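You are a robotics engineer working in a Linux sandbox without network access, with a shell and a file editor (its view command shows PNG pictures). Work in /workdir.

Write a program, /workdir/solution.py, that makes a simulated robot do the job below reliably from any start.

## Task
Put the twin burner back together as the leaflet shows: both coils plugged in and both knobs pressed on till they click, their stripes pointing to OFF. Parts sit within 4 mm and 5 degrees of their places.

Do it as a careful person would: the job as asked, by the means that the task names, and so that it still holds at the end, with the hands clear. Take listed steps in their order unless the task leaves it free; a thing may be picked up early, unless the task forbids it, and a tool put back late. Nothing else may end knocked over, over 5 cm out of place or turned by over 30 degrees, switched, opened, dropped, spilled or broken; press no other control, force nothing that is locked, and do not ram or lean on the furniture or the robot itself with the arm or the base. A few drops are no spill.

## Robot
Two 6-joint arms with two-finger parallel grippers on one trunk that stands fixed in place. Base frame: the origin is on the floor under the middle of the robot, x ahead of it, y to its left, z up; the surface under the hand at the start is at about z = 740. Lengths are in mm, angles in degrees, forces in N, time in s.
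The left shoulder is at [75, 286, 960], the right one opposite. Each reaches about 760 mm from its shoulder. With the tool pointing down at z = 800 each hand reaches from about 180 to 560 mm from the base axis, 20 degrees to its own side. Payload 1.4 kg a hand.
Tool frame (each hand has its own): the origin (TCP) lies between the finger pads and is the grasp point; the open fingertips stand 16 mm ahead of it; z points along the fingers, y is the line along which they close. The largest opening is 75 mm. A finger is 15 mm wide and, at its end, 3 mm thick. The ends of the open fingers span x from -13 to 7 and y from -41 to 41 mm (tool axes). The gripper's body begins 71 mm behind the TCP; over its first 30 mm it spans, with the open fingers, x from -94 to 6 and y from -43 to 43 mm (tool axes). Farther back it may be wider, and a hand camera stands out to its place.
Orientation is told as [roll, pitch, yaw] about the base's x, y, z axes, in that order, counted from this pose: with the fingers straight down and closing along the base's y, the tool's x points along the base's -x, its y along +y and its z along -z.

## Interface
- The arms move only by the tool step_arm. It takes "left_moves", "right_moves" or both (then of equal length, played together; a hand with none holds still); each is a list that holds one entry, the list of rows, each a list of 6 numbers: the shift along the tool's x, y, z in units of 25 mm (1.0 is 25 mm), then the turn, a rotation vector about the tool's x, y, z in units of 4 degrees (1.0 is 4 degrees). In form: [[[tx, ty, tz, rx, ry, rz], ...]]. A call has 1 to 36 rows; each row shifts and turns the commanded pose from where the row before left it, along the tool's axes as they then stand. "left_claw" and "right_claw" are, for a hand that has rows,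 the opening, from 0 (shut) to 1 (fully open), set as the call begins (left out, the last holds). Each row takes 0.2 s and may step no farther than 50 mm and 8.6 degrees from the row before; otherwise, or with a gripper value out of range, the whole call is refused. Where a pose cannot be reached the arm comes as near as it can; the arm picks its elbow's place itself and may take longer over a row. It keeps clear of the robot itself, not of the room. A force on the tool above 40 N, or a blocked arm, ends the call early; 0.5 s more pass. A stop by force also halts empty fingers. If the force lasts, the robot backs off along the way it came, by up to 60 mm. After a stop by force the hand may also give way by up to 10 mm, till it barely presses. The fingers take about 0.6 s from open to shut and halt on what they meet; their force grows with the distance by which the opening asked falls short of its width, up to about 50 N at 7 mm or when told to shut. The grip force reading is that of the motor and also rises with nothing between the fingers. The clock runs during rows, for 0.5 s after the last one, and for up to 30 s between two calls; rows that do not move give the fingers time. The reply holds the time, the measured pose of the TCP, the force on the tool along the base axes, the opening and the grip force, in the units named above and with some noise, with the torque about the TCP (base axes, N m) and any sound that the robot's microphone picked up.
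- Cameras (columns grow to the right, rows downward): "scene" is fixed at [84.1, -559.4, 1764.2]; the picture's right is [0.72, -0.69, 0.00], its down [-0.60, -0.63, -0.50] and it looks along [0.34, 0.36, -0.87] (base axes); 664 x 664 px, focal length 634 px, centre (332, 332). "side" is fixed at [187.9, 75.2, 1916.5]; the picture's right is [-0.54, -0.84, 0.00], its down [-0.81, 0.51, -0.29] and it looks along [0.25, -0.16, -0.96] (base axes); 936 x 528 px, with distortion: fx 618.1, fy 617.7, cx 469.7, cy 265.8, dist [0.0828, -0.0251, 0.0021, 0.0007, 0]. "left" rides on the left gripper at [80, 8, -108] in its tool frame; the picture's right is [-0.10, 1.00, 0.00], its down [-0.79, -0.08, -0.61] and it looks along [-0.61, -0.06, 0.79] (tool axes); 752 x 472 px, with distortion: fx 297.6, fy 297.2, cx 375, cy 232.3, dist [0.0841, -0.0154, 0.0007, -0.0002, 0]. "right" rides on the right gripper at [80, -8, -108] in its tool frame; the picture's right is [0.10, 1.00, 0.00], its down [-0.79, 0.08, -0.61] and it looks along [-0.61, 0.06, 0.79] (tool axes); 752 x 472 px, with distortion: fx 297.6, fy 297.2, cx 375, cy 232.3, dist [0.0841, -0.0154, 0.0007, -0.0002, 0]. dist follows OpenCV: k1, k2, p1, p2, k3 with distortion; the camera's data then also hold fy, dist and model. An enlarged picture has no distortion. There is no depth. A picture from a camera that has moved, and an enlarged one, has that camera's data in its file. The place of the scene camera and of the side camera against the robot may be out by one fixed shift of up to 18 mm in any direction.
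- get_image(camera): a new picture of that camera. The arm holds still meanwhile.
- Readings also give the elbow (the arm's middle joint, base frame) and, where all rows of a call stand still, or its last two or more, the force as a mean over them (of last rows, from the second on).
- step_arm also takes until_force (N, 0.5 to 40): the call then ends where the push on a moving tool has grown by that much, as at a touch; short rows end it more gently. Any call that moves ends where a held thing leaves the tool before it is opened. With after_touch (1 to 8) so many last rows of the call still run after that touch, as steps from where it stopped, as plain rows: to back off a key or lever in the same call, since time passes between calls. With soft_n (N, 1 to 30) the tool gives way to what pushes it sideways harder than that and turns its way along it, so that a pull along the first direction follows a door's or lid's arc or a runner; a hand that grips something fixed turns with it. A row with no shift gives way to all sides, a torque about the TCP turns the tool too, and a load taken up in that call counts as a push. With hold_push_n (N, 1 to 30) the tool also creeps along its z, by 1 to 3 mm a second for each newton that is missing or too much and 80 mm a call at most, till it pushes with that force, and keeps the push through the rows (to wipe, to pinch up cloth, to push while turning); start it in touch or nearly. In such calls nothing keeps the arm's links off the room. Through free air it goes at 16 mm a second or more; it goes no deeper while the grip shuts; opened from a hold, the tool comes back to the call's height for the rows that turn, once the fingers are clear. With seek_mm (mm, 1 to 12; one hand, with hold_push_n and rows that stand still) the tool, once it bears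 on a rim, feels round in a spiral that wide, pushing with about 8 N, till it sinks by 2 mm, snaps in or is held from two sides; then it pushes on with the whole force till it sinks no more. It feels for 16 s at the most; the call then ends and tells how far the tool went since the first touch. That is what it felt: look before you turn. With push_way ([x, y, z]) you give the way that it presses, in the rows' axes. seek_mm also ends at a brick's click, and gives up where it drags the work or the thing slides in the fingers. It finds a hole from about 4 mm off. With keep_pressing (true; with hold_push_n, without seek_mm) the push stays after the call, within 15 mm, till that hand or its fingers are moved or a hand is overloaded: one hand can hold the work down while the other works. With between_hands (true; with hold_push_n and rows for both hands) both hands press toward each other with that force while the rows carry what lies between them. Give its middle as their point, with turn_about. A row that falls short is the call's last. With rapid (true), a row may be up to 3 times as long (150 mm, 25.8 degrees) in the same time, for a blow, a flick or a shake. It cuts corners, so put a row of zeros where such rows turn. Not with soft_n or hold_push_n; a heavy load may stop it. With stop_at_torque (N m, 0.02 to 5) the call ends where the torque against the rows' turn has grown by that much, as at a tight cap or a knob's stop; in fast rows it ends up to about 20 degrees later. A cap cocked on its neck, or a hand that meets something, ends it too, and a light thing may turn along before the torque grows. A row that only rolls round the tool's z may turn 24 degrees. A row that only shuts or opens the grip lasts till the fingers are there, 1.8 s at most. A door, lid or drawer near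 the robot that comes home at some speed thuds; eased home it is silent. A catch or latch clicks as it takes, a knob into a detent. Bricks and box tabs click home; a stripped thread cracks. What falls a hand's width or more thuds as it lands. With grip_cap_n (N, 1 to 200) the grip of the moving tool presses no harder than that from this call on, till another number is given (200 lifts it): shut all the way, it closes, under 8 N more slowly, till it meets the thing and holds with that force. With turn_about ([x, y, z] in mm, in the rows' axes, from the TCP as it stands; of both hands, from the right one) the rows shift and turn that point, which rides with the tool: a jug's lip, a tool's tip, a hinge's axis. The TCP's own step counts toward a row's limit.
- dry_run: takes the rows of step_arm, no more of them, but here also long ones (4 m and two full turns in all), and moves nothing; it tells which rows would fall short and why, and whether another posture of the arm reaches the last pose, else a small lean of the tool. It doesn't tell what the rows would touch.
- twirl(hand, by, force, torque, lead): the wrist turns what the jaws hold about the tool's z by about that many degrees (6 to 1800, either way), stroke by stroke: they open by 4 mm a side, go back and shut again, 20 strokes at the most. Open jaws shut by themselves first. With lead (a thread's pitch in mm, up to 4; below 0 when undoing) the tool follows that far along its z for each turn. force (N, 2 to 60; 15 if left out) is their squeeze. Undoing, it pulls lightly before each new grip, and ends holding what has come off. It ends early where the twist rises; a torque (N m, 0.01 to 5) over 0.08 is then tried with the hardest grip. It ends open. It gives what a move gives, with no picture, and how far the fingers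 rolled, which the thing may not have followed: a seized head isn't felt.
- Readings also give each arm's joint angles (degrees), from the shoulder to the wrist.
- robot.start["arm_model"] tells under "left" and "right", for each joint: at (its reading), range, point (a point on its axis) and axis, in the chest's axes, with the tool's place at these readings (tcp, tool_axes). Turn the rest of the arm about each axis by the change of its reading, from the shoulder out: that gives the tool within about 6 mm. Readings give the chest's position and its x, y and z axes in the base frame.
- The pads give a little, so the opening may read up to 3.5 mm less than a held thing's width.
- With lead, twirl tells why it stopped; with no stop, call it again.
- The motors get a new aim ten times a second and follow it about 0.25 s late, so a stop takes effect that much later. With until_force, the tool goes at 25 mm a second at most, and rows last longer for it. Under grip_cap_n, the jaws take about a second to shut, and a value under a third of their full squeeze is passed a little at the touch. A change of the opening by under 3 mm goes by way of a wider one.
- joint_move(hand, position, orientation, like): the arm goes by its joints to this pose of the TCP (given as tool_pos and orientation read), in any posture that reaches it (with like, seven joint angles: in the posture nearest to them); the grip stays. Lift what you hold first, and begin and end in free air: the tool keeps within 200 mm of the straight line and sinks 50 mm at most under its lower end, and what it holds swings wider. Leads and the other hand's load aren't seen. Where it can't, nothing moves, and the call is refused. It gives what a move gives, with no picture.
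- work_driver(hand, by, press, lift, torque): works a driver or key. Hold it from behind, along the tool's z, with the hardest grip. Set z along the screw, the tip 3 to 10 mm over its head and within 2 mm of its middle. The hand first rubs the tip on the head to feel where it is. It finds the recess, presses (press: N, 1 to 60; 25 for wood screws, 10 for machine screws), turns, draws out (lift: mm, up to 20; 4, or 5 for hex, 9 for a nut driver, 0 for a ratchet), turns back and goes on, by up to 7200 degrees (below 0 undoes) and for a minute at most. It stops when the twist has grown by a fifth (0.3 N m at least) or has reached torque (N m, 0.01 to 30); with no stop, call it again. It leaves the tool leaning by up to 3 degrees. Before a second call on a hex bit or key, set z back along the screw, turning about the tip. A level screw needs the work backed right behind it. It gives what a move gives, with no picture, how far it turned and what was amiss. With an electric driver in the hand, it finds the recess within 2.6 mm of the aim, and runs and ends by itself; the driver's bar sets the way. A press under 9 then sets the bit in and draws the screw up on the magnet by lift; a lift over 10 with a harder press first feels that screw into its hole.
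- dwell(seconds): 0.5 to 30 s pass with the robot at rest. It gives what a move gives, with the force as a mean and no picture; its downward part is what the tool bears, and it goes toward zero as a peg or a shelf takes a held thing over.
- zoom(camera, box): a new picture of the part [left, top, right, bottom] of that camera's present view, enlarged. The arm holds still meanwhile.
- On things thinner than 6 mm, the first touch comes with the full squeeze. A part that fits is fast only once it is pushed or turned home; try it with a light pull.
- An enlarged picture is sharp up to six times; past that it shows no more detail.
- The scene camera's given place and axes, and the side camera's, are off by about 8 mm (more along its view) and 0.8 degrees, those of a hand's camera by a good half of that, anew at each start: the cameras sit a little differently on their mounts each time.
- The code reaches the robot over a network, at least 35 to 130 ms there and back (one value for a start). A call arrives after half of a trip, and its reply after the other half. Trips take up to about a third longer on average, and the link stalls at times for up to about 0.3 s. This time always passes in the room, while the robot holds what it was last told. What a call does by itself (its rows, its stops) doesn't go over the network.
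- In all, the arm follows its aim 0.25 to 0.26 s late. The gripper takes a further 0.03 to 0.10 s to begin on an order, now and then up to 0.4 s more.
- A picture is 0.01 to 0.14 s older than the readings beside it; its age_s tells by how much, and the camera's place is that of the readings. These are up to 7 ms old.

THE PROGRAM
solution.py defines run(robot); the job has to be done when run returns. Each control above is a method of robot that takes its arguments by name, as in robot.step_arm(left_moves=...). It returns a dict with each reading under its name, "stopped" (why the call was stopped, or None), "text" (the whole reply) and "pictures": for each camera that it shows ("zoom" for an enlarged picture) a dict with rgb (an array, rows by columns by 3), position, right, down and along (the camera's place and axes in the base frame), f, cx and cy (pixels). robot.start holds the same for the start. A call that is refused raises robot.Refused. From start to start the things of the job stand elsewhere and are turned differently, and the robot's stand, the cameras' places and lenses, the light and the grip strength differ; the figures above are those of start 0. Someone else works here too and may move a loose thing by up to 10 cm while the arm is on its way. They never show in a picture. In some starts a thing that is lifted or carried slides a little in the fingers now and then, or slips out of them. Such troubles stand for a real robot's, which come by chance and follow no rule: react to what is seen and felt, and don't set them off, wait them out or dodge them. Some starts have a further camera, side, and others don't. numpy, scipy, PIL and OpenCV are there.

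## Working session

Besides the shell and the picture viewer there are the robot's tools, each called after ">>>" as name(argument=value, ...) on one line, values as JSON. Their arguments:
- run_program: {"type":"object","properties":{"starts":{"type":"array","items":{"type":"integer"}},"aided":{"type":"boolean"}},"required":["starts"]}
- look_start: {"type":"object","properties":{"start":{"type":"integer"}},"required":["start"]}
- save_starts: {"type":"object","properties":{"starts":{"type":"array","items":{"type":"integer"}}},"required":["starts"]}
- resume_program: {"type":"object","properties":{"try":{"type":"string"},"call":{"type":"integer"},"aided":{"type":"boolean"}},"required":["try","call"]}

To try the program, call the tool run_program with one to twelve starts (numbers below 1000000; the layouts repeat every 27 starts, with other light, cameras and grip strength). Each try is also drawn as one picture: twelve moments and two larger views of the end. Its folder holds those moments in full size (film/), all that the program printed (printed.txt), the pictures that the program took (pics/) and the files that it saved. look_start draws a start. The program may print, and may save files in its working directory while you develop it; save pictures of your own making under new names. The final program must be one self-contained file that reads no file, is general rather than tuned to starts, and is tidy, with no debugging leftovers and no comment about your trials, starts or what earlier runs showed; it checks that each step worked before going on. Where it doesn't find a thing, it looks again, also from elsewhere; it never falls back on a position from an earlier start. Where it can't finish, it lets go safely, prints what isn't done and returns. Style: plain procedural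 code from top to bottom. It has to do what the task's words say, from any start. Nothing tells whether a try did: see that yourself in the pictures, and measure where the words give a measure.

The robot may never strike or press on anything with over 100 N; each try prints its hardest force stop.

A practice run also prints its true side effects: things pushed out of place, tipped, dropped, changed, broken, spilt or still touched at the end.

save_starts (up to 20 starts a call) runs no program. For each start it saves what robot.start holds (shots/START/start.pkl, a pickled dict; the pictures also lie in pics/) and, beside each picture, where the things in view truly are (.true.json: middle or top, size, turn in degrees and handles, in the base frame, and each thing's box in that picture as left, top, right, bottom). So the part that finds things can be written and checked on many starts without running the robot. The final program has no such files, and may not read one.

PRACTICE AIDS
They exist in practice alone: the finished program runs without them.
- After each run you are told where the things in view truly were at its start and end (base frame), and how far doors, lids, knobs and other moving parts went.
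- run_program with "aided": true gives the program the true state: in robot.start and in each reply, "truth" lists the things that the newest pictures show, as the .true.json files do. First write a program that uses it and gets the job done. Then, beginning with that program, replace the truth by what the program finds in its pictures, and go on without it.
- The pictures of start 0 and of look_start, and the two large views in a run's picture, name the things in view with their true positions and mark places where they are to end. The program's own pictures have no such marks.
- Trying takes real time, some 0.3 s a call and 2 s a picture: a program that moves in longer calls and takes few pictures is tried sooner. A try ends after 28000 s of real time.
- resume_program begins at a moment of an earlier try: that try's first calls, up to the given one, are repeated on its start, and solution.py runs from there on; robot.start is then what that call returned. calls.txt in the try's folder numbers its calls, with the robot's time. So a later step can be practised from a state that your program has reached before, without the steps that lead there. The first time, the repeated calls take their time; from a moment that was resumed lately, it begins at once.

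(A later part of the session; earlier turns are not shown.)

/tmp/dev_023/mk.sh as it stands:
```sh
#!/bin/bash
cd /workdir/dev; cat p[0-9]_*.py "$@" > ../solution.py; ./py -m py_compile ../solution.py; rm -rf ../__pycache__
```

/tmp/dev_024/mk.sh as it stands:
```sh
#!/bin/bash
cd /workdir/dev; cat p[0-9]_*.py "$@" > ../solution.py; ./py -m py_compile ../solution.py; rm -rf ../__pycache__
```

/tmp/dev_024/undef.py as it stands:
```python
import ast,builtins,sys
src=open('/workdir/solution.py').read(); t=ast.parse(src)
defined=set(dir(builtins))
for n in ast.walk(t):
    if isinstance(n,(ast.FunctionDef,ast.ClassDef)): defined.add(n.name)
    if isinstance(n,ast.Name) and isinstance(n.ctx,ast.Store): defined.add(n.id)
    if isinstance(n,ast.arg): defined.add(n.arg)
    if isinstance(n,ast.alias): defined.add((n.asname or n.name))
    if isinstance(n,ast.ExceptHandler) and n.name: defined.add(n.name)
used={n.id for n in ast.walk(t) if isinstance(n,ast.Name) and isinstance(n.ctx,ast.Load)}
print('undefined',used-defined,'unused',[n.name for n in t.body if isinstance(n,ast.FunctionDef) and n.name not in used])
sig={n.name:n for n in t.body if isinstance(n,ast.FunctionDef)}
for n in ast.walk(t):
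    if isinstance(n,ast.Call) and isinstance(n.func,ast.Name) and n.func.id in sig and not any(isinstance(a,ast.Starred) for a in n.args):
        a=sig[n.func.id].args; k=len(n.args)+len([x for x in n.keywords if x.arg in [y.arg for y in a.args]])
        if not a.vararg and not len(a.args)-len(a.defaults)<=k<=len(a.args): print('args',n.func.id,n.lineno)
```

>>> run_program(starts=[1080,1923,3601,5629,10194,13841,20997,27667,55378,83702,114537,149989], aided=true)

```text
start 1080: the program ran to its end; ended at 611 s after 414 calls; force stops 0; side effects: none; picture: runs/024_start1080/film.png
truly, at the start (base frame, mm): twin burner base middle [357.0, -40.0, 775.0], turned -90.0 degrees; drip bowl middle [255.0, 327.0, 759.0], turned 157.0 degrees; trim ring middle [550.0, 320.0, 752.0], turned -114.0 degrees; drip bowl middle [266.0, -470.0, 759.0], turned -107.0 degrees; trim ring middle [577.0, -479.0, 750.0], turned 78.0 degrees; heating coil middle [596.0, 87.0, 755.0], turned -90.0 degrees; heat knob middle [556.0, -43.0, 759.0], turned -2.0 degrees; heating coil middle [596.0, -167.0, 755.0], turned -90.0 degrees; heat knob middle [645.0, -40.0, 759.0], turned -55.0 degrees; red cutting board middle [420.0, 313.0, 744.0], turned -90.0 degrees; green cutting board middle [420.0, -405.0, 744.0], turned -89.0 degrees; yellow cutting board middle [600.0, -40.0, 744.0], turned -90.0 degrees
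truly, at the end (base frame, mm): twin burner base middle [357.0, -40.0, 775.0], turned -90.0 degrees; drip bowl middle [356.0, 61.0, 789.0], turned 112.0 degrees; trim ring middle [355.0, 60.0, 802.0], turned -158.0 degrees; drip bowl middle [356.0, -141.0, 789.0], turned -48.0 degrees; trim ring middle [356.0, -141.0, 802.0], turned 171.0 degrees; heating coil middle [372.0, 60.0, 814.0], turned -90.0 degrees; heat knob middle [268.0, -71.0, 810.0], turned -91.0 degrees; heating coil middle [372.0, -140.0, 813.0], turned -90.0 degrees; heat knob middle [268.0, -9.0, 810.0], turned -90.0 degrees; green cutting board middle [421.0, -405.0, 744.0], turned -89.0 degrees; red cutting board middle [421.0, 312.0, 744.0], turned -90.0 degrees; grater crank middle [506.0, -645.0, 752.0], turned 162.0 degrees; grater housing middle [620.0, -660.0, 816.0], turned -90.0 degrees
coil a move was cut short: stopped in row 4 (left hand): the held thing left the tool; the comm 161
The burner is together.

start 1923: the program ran to its end; ended at 533 s after 361 calls; force stops 0; side effects: none; picture: runs/024_start1923/film.png
truly, at the start (base frame, mm): twin burner base middle [307.0, -40.0, 775.0], turned -90.0 degrees; drip bowl middle [244.0, 379.0, 759.0], turned -9.0 degrees; trim ring middle [521.0, 355.0, 752.0], turned 18.0 degrees; drip bowl middle [261.0, -406.0, 759.0], turned -95.0 degrees; trim ring middle [465.0, -462.0, 752.0], turned -109.0 degrees; heating coil middle [546.0, 87.0, 755.0], turned -90.0 degrees; heat knob middle [491.0, -52.0, 759.0], turned -4.0 degrees; heating coil middle [546.0, -167.0, 755.0], turned -90.0 degrees; heat knob middle [546.0, -47.0, 759.0], turned 106.0 degrees; red cutting board middle [383.0, 297.0,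 744.0], turned -94.0 degrees; green cutting board middle [365.0, -416.0, 744.0], turned -95.0 degrees; yellow cutting board middle [550.0, -40.0, 744.0], turned -90.0 degrees
truly, at the end (base frame, mm): twin burner base middle [307.0, -40.0, 775.0], turned -90.0 degrees; drip bowl middle [306.0, 59.0, 789.0], turned -67.0 degrees; trim ring middle [307.0, 60.0, 802.0], turned -9.0 degrees; drip bowl middle [307.0, -139.0, 789.0], turned -50.0 degrees; trim ring middle [307.0, -140.0, 802.0], turned -76.0 degrees; heating coil middle [322.0, 60.0, 814.0], turned -90.0 degrees; heat knob middle [218.0, -71.0, 810.0], turned -89.0 degrees; heating coil middle [322.0, -140.0, 814.0], turned -90.0 degrees; heat knob middle [218.0, -9.0, 810.0], turned -89.0 degrees; green cutting board middle [365.0, -416.0, 744.0], turned -95.0 degrees; red cutting board middle [383.0, 298.0, 744.0], turned -94.0 degrees; grater crank middle [456.0, -645.0, 752.0], turned 162.0 degrees; grater housing middle [570.0, -660.0, 816.0], turned -90.0 degrees
The burner is together.

start 3601: the program ran to its end; ended at 592 s after 381 calls; force stops 0; side effects: none; picture: runs/024_start3601/film.png
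truly, at the start (base frame, mm): twin burner base middle [357.0, 60.0, 775.0], turned -90.0 degrees; drip bowl middle [273.0, 420.0, 759.0], turned 102.0 degrees; trim ring middle [509.0, 495.0, 752.0], turned -98.0 degrees; drip bowl middle [278.0, -325.0, 759.0], turned -149.0 degrees; trim ring middle [563.0, -370.0, 751.0], turned 72.0 degrees; heating coil middle [596.0, 187.0, 755.0], turned -90.0 degrees; heat knob middle [602.0, 76.0, 759.0], turned -71.0 degrees; heating coil middle [596.0, -67.0, 755.0], turned -90.0 degrees; heat knob middle [620.0, -234.0, 757.0], turned 170.0 degrees; green cutting board middle [410.0, -313.0, 744.0], turned -93.0 degrees; red cutting board middle [403.0, 405.0, 744.0], turned -92.0 degrees; yellow cutting board middle [600.0, 60.0, 744.0], turned -90.0 degrees
truly, at the end (base frame, mm): twin burner base middle [357.0, 60.0, 775.0], turned -90.0 degrees; drip bowl middle [357.0, 160.0, 789.0], turned 57.0 degrees; trim ring middle [357.0, 160.0, 802.0], turned -97.0 degrees; drip bowl middle [357.0, -41.0, 789.0], turned -131.0 degrees; trim ring middle [357.0, -41.0, 802.0], turned 42.0 degrees; heating coil middle [372.0, 160.0, 814.0], turned -90.0 degrees; heat knob middle [268.0, 91.0, 810.0], turned -89.0 degrees; heating coil middle [372.0, -40.0, 814.0], turned -90.0 degrees; heat knob middle [268.0, 29.0, 810.0], turned -91.0 degrees; red cutting board middle [403.0, 405.0, 744.0], turned -92.0 degrees; green cutting board middle [410.0, -313.0, 744.0], turned -93.0 degrees; grater crank middle [506.0, -545.0, 752.0], turned 162.0 degrees; grater housing middle [620.0, -560.0, 816.0], turned -90.0 degrees
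The burner is together.

start 5629: the program ran to its end; ended at 590 s after 394 calls; force stops 0; side effects: none; picture: runs/024_start5629/film.png
truly, at the start (base frame, mm): twin burner base middle [357.0, -40.0, 775.0], turned -90.0 degrees; drip bowl middle [308.0, 402.0, 759.0], turned 172.0 degrees; trim ring middle [578.0, 382.0, 751.0], turned -68.0 degrees; drip bowl middle [309.0, -444.0, 759.0], turned -74.0 degrees; trim ring middle [587.0, -466.0, 751.0], turned 85.0 degrees; heating coil middle [596.0, 87.0, 755.0], turned -90.0 degrees; heat knob middle [519.0, -40.0, 759.0], turned -28.0 degrees; heating coil middle [596.0, -167.0, 755.0], turned -90.0 degrees; heat knob middle [594.0, -66.0, 759.0], turned 4.0 degrees; green cutting board middle [433.0, -402.0, 744.0], turned -95.0 degrees; red cutting board middle [435.0, 311.0, 744.0], turned -90.0 degrees; yellow cutting board middle [600.0, -40.0, 744.0], turned -90.0 degrees
truly, at the end (base frame, mm): twin burner base middle [357.0, -40.0, 775.0], turned -90.0 degrees; drip bowl middle [356.0, 61.0, 789.0], turned 128.0 degrees; trim ring middle [357.0, 62.0, 802.0], turned -38.0 degrees; drip bowl middle [356.0, -139.0, 789.0], turned -28.0 degrees; trim ring middle [356.0, -138.0, 802.0], turned -169.0 degrees; heating coil middle [372.0, 60.0, 814.0], turned -90.0 degrees; heat knob middle [268.0, -71.0, 810.0], turned -93.0 degrees; heating coil middle [372.0, -140.0, 814.0], turned -90.0 degrees; heat knob middle [268.0, -9.0, 810.0], turned -90.0 degrees; green cutting board middle [440.0, -404.0, 744.0], turned -94.0 degrees; red cutting board middle [435.0, 311.0, 744.0], turned -90.0 degrees; grater crank middle [506.0, -645.0, 752.0], turned 162.0 degrees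; grater housing middle [620.0, -660.0, 816.0], turned -90.0 degrees
The burner is together.

start 10194: the program ran to its end; ended at 590 s after 375 calls; force stops 0; side effects: none; picture: runs/024_start10194/film.png
truly, at the start (base frame, mm): twin burner base middle [357.0, -40.0, 775.0], turned -90.0 degrees; drip bowl middle [299.0, 307.0, 759.0], turned 171.0 degrees; trim ring middle [587.0, 378.0, 750.0], turned -121.0 degrees; drip bowl middle [311.0, -397.0, 759.0], turned 107.0 degrees; trim ring middle [514.0, -444.0, 752.0], turned -5.0 degrees; heating coil middle [596.0, 87.0, 755.0], turned -90.0 degrees; heat knob middle [573.0, -25.0, 759.0], turned 60.0 degrees; heating coil middle [596.0, -167.0, 755.0], turned -90.0 degrees; heat knob middle [672.0, -30.0, 759.0], turned -117.0 degrees; green cutting board middle [407.0, -370.0, 744.0], turned -91.0 degrees; red cutting board middle [436.0, 300.0, 744.0], turned -89.0 degrees; yellow cutting board middle [600.0, -40.0, 744.0], turned -90.0 degrees
truly, at the end (base frame, mm): twin burner base middle [357.0, -40.0, 775.0], turned -90.0 degrees; drip bowl middle [356.0, 60.0, 789.0], turned 157.0 degrees; trim ring middle [356.0, 59.0, 802.0], turned 162.0 degrees; drip bowl middle [356.0, -140.0, 789.0], turned 150.0 degrees; trim ring middle [356.0, -139.0, 802.0], turned 42.0 degrees; heating coil middle [372.0, 60.0, 814.0], turned -90.0 degrees; heat knob middle [268.0, -71.0, 810.0], turned -91.0 degrees; heating coil middle [372.0, -140.0, 814.0], turned -90.0 degrees; heat knob middle [268.0, -9.0, 810.0], turned -90.0 degrees; green cutting board middle [407.0, -370.0, 744.0], turned -91.0 degrees; red cutting board middle [435.0, 300.0, 744.0], turned -89.0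 degrees; grater crank middle [506.0, -645.0, 752.0], turned 162.0 degrees; grater housing middle [620.0, -660.0, 816.0], turned -90.0 degrees
The burner is together.

start 13841: the program ran to its end; ended at 633 s after 408 calls; force stops 0; side effects: none; picture: runs/024_start13841/film.png
truly, at the start (base frame, mm): twin burner base middle [357.0, -40.0, 775.0], turned -90.0 degrees; drip bowl middle [285.0, 379.0, 759.0], turned 3.0 degrees; trim ring middle [522.0, 395.0, 752.0], turned 36.0 degrees; drip bowl middle [288.0, -361.0, 759.0], turned 117.0 degrees; trim ring middle [597.0, -365.0, 752.0], turned -80.0 degrees; heating coil middle [596.0, 87.0, 755.0], turned -90.0 degrees; heat knob middle [542.0, -51.0, 759.0], turned 96.0 degrees; heating coil middle [596.0, -167.0, 755.0], turned -90.0 degrees; heat knob middle [659.0, -63.0, 759.0], turned 79.0 degrees; green cutting board middle [431.0, -370.0, 744.0], turned -89.0 degrees; red cutting board middle [427.0, 300.0, 744.0], turned -88.0 degrees; yellow cutting board middle [600.0, -40.0, 744.0], turned -90.0 degrees
truly, at the end (base frame, mm): twin burner base middle [357.0, -40.0, 775.0], turned -90.0 degrees; drip bowl middle [357.0, 61.0, 789.0], turned -25.0 degrees; trim ring middle [358.0, 61.0, 802.0], turned 23.0 degrees; drip bowl middle [356.0, -141.0, 789.0], turned 146.0 degrees; trim ring middle [357.0, -141.0, 802.0], turned -127.0 degrees; heating coil middle [372.0, 60.0, 814.0], turned -90.0 degrees; heat knob middle [268.0, -71.0, 810.0], turned -91.0 degrees; heating coil middle [372.0, -140.0, 814.0], turned -90.0 degrees; heat knob middle [268.0, -9.0, 810.0], turned -91.0 degrees; green cutting board middle [431.0, -370.0, 744.0], turned -89.0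 degrees; red cutting board middle [427.0, 300.0, 744.0], turned -88.0 degrees; grater crank middle [506.0, -645.0, 752.0], turned 162.0 degrees
The burner is together.

start 20997: the program ran to its end; ended at 536 s after 337 calls; force stops 0; side effects: none; picture: runs/024_start20997/film.png
truly, at the start (base frame, mm): twin burner base middle [307.0, -90.0, 775.0], turned -90.0 degrees; drip bowl middle [270.0, 223.0, 759.0], turned -171.0 degrees; trim ring middle [519.0, 263.0, 752.0], turned -178.0 degrees; drip bowl middle [265.0, -528.0, 759.0], turned 25.0 degrees; trim ring middle [498.0, -480.0, 752.0], turned -3.0 degrees; heating coil middle [546.0, 37.0, 755.0], turned -90.0 degrees; heat knob middle [525.0, -90.0, 759.0], turned -125.0 degrees; heating coil middle [546.0, -217.0, 755.0], turned -90.0 degrees; heat knob middle [589.0, -109.0, 759.0], turned 110.0 degrees; red cutting board middle [381.0, 256.0, 744.0], turned -87.0 degrees; green cutting board middle [363.0, -461.0, 744.0], turned -84.0 degrees; yellow cutting board middle [550.0, -90.0, 744.0], turned -90.0 degrees
truly, at the end (base frame, mm): twin burner base middle [307.0, -90.0, 775.0], turned -90.0 degrees; drip bowl middle [306.0, 10.0, 789.0], turned -172.0 degrees; trim ring middle [306.0, 9.0, 802.0], turned 168.0 degrees; drip bowl middle [306.0, -190.0, 789.0], turned 83.0 degrees; trim ring middle [307.0, -191.0, 802.0], turned 11.0 degrees; heating coil middle [322.0, 10.0, 814.0], turned -90.0 degrees; heat knob middle [218.0, -121.0, 810.0], turned -89.0 degrees; heating coil middle [322.0, -190.0, 814.0], turned -90.0 degrees; heat knob middle [218.0, -59.0, 810.0], turned -89.0 degrees; green cutting board middle [364.0, -462.0, 744.0],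 turned -84.0 degrees; red cutting board middle [381.0, 256.0, 744.0], turned -87.0 degrees; grater crank middle [456.0, -695.0, 752.0], turned 162.0 degrees; grater housing middle [570.0, -710.0, 816.0], turned -90.0 degrees
The burner is together.

start 27667: the program ran to its end; ended at 589 s after 374 calls; force stops 0; side effects: none; picture: runs/024_start27667/film.png
truly, at the start (base frame, mm): twin burner base middle [357.0, -40.0, 775.0], turned -90.0 degrees; drip bowl middle [366.0, 384.0, 759.0], turned 178.0 degrees; trim ring middle [569.0, 315.0, 752.0], turned 83.0 degrees; drip bowl middle [318.0, -425.0, 759.0], turned 162.0 degrees; trim ring middle [566.0, -399.0, 752.0], turned -23.0 degrees; heating coil middle [596.0, 87.0, 755.0], turned -90.0 degrees; heat knob middle [586.0, -62.0, 759.0], turned 69.0 degrees; heating coil middle [596.0, -167.0, 755.0], turned -90.0 degrees; heat knob middle [409.0, 196.0, 759.0], turned -18.0 degrees; green cutting board middle [435.0, -374.0, 744.0], turned -88.0 degrees; red cutting board middle [430.0, 285.0, 744.0], turned -90.0 degrees; grater crank middle [506.0, -645.0, 752.0], turned 162.0 degrees; yellow cutting board middle [600.0, -40.0, 744.0], turned -90.0 degrees; grater housing middle [620.0, -660.0, 816.0], turned -90.0 degrees
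truly, at the end (base frame, mm): twin burner base middle [357.0, -40.0, 775.0], turned -90.0 degrees; drip bowl middle [356.0, 59.0, 789.0], turned 146.0 degrees; trim ring middle [356.0, 58.0, 802.0], turned 21.0 degrees; drip bowl middle [356.0, -141.0, 789.0], turned -154.0 degrees; trim ring middle [357.0, -142.0, 802.0], turned -38.0 degrees; heating coil middle [372.0, 60.0, 814.0], turned -90.0 degrees; heat knob middle [268.0, -71.0, 810.0], turned -91.0 degrees; heating coil middle [372.0, -140.0, 814.0], turned -90.0 degrees; heat knob middle [268.0, -9.0, 810.0], turned -89.0 degrees; green cutting board middle [435.0, -374.0, 744.0], turned -88.0 degrees; red cutting board middle [430.0, 285.0, 744.0], turned -90.0 degrees; grater crank middle [506.0, -645.0, 752.0], turned 162.0 degrees; grater housing middle [620.0, -660.0, 816.0], turned -90.0 degrees
coil the coil is not where it was seen 149
The burner is together.

start 55378: the program ran to its end; ended at 784 s after 443 calls; force stops 0; side effects: none; picture: runs/024_start55378/film.png
truly, at the start (base frame, mm): twin burner base middle [364.0, -96.0, 775.0], turned -92.0 degrees; drip bowl middle [337.0, 263.0, 759.0], turned -13.0 degrees; trim ring middle [567.0, 333.0, 752.0], turned 78.0 degrees; drip bowl middle [319.0, -479.0, 759.0], turned 59.0 degrees; trim ring middle [650.0, -504.0, 751.0], turned 8.0 degrees; heating coil middle [646.0, 37.0, 755.0], turned -90.0 degrees; heat knob middle [490.0, -432.0, 759.0], turned -58.0 degrees; heating coil middle [646.0, -217.0, 755.0], turned -90.0 degrees; heat knob middle [728.0, -72.0, 759.0], turned 110.0 degrees; red cutting board middle [470.0, 273.0, 744.0], turned -88.0 degrees; green cutting board middle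 [478.0, -454.0, 744.0], turned -95.0 degrees
truly, at the end (base frame, mm): twin burner base middle [364.0, -96.0, 775.0], turned -92.0 degrees; drip bowl middle [365.0, 4.0, 789.0], turned -16.0 degrees; trim ring middle [366.0, 4.0, 802.0], turned 65.0 degrees; drip bowl middle [360.0, -195.0, 789.0], turned 103.0 degrees; trim ring middle [360.0, -195.0, 802.0], turned 93.0 degrees; heating coil middle [376.0, -196.0, 814.0], turned -92.0 degrees; heat knob middle [276.0, -62.0, 810.0], turned -91.0 degrees; heating coil middle [382.0, 3.0, 814.0], turned -92.0 degrees; heat knob middle [274.0, -124.0, 810.0], turned -93.0 degrees; green cutting board middle [478.0, -453.0, 744.0], turned -94.0 degrees; red cutting board middle [470.0, 273.0, 744.0], turned -88.0 degrees
coil the coil is not where it was seen 161
coil the coil is not where it was seen 183
The burner is together.

start 83702: the program ran to its end; ended at 576 s after 376 calls; force stops 0; side effects: none; picture: runs/024_start83702/film.png
truly, at the start (base frame, mm): twin burner base middle [357.0, 10.0, 775.0], turned -90.0 degrees; drip bowl middle [251.0, 419.0, 759.0], turned 158.0 degrees; trim ring middle [502.0, 447.0, 752.0], turned 155.0 degrees; drip bowl middle [271.0, -387.0, 759.0], turned -113.0 degrees; trim ring middle [555.0, -429.0, 751.0], turned -110.0 degrees; heating coil middle [596.0, 137.0, 755.0], turned -90.0 degrees; heat knob middle [565.0, 29.0, 759.0], turned 41.0 degrees; heating coil middle [596.0, -117.0, 755.0], turned -90.0 degrees; heat knob middle [671.0, 34.0, 759.0], turned -6.0 degrees; red cutting board middle [400.0, 349.0, 744.0], turned -90.0 degrees; green cutting board middle [425.0, -344.0, 744.0], turned -95.0 degrees; grater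 crank middle [506.0, -595.0, 752.0], turned 162.0 degrees; yellow cutting board middle [600.0, 10.0, 744.0], turned -90.0 degrees; grater housing middle [620.0, -610.0, 816.0], turned -90.0 degrees
truly, at the end (base frame, mm): twin burner base middle [357.0, 10.0, 775.0], turned -90.0 degrees; drip bowl middle [357.0, 110.0, 789.0], turned 112.0 degrees; trim ring middle [358.0, 111.0, 802.0], turned 126.0 degrees; drip bowl middle [356.0, -91.0, 789.0], turned -67.0 degrees; trim ring middle [356.0, -90.0, 802.0], turned -109.0 degrees; heating coil middle [372.0, 110.0, 814.0], turned -90.0 degrees; heat knob middle [268.0, 41.0, 810.0], turned -89.0 degrees; heating coil middle [372.0, -90.0, 814.0], turned -90.0 degrees; heat knob middle [268.0, -21.0, 810.0], turned -91.0 degrees; red cutting board middle [400.0, 348.0, 744.0], turned -90.0 degrees; green cutting board middle [425.0, -344.0, 744.0], turned -95.0 degrees; grater crank middle [506.0, -595.0, 752.0], turned 162.0 degrees; grater housing middle [620.0, -610.0, 816.0], turned -90.0 degrees
The burner is together.

start 114537: the program ran to its end; ended at 542 s after 369 calls; force stops 0; side effects: none; picture: runs/024_start114537/film.png
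truly, at the start (base frame, mm): twin burner base middle [357.0, 60.0, 775.0], turned -90.0 degrees; drip bowl middle [281.0, 498.0, 759.0], turned 118.0 degrees; trim ring middle [595.0, 414.0, 752.0], turned 73.0 degrees; drip bowl middle [256.0, -358.0, 759.0], turned -87.0 degrees; trim ring middle [520.0, -270.0, 752.0], turned 6.0 degrees; heating coil middle [596.0, 187.0, 755.0], turned -90.0 degrees; heat knob middle [545.0, 74.0, 759.0], turned 0.0 degrees; heating coil middle [596.0, -67.0, 755.0], turned -90.0 degrees; heat knob middle [598.0, 45.0, 759.0], turned 132.0 degrees; green cutting board middle [408.0, -281.0, 744.0], turned -92.0 degrees; red cutting board middle [434.0, 422.0, 744.0], turned -96.0 degrees; yellow cutting board middle [600.0, 60.0, 744.0], turned -90.0 degrees
truly, at the end (base frame, mm): twin burner base middle [357.0, 60.0, 775.0], turned -90.0 degrees; drip bowl middle [356.0, 161.0, 789.0], turned 61.0 degrees; trim ring middle [357.0, 161.0, 802.0], turned 105.0 degrees; drip bowl middle [356.0, -41.0, 789.0], turned -55.0 degrees; trim ring middle [357.0, -40.0, 802.0], turned 22.0 degrees; heating coil middle [372.0, 160.0, 814.0], turned -90.0 degrees; heat knob middle [268.0, 91.0, 810.0], turned -91.0 degrees; heating coil middle [372.0, -40.0, 814.0], turned -90.0 degrees; heat knob middle [268.0, 29.0, 810.0], turned -89.0 degrees; red cutting board middle [434.0, 422.0, 744.0], turned -96.0 degrees; green cutting board middle [408.0, -281.0, 744.0], turned -92.0 degrees; grater crank middle [506.0, -545.0, 752.0], turned 162.0 degrees; grater housing middle [620.0, -560.0, 816.0], turned -90.0 degrees
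The burner is together.

start 149989: the program ran to its end; ended at 556 s after 375 calls; force stops 0; side effects: none; picture: runs/024_start149989/film.png
truly, at the start (base frame, mm): twin burner base middle [357.0, 60.0, 775.0], turned -90.0 degrees; drip bowl middle [272.0, 490.0, 759.0], turned 90.0 degrees; trim ring middle [528.0, 485.0, 752.0], turned -13.0 degrees; drip bowl middle [322.0, -316.0, 759.0], turned -95.0 degrees; trim ring middle [536.0, -381.0, 752.0], turned -30.0 degrees; heating coil middle [596.0, 187.0, 755.0], turned -90.0 degrees; heat knob middle [538.0, 58.0, 759.0], turned 145.0 degrees; heating coil middle [596.0, -67.0, 755.0], turned -90.0 degrees; heat knob middle [671.0, -205.0, 751.0], turned -77.0 degrees; red cutting board middle [414.0, 413.0, 744.0], turned -90.0 degrees; yellow cutting board middle [600.0, 60.0, 744.0], turned -90.0 degrees; green cutting board middle [416.0, -295.0, 744.0], turned -94.0 degrees
truly, at the end (base frame, mm): twin burner base middle [357.0, 60.0, 775.0], turned -90.0 degrees; drip bowl middle [356.0, 161.0, 789.0], turned 34.0 degrees; trim ring middle [357.0, 162.0, 802.0], turned -10.0 degrees; drip bowl middle [356.0, -39.0, 789.0], turned -79.0 degrees; trim ring middle [357.0, -39.0, 802.0], turned -45.0 degrees; heating coil middle [372.0, 160.0, 814.0], turned -90.0 degrees; heat knob middle [268.0, 91.0, 810.0], turned -90.0 degrees; heating coil middle [372.0, -40.0, 814.0], turned -90.0 degrees; heat knob middle [268.0, 29.0, 810.0], turned -91.0 degrees; red cutting board middle [413.0, 412.0, 744.0], turned -90.0 degrees; green cutting board middle [416.0, -295.0, 744.0], turned -94.0 degrees; grater crank middle [506.0, -545.0, 752.0], turned 162.0 degrees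; grater housing middle [620.0, -560.0, 816.0], turned -90.0 degrees
The burner is together.
```

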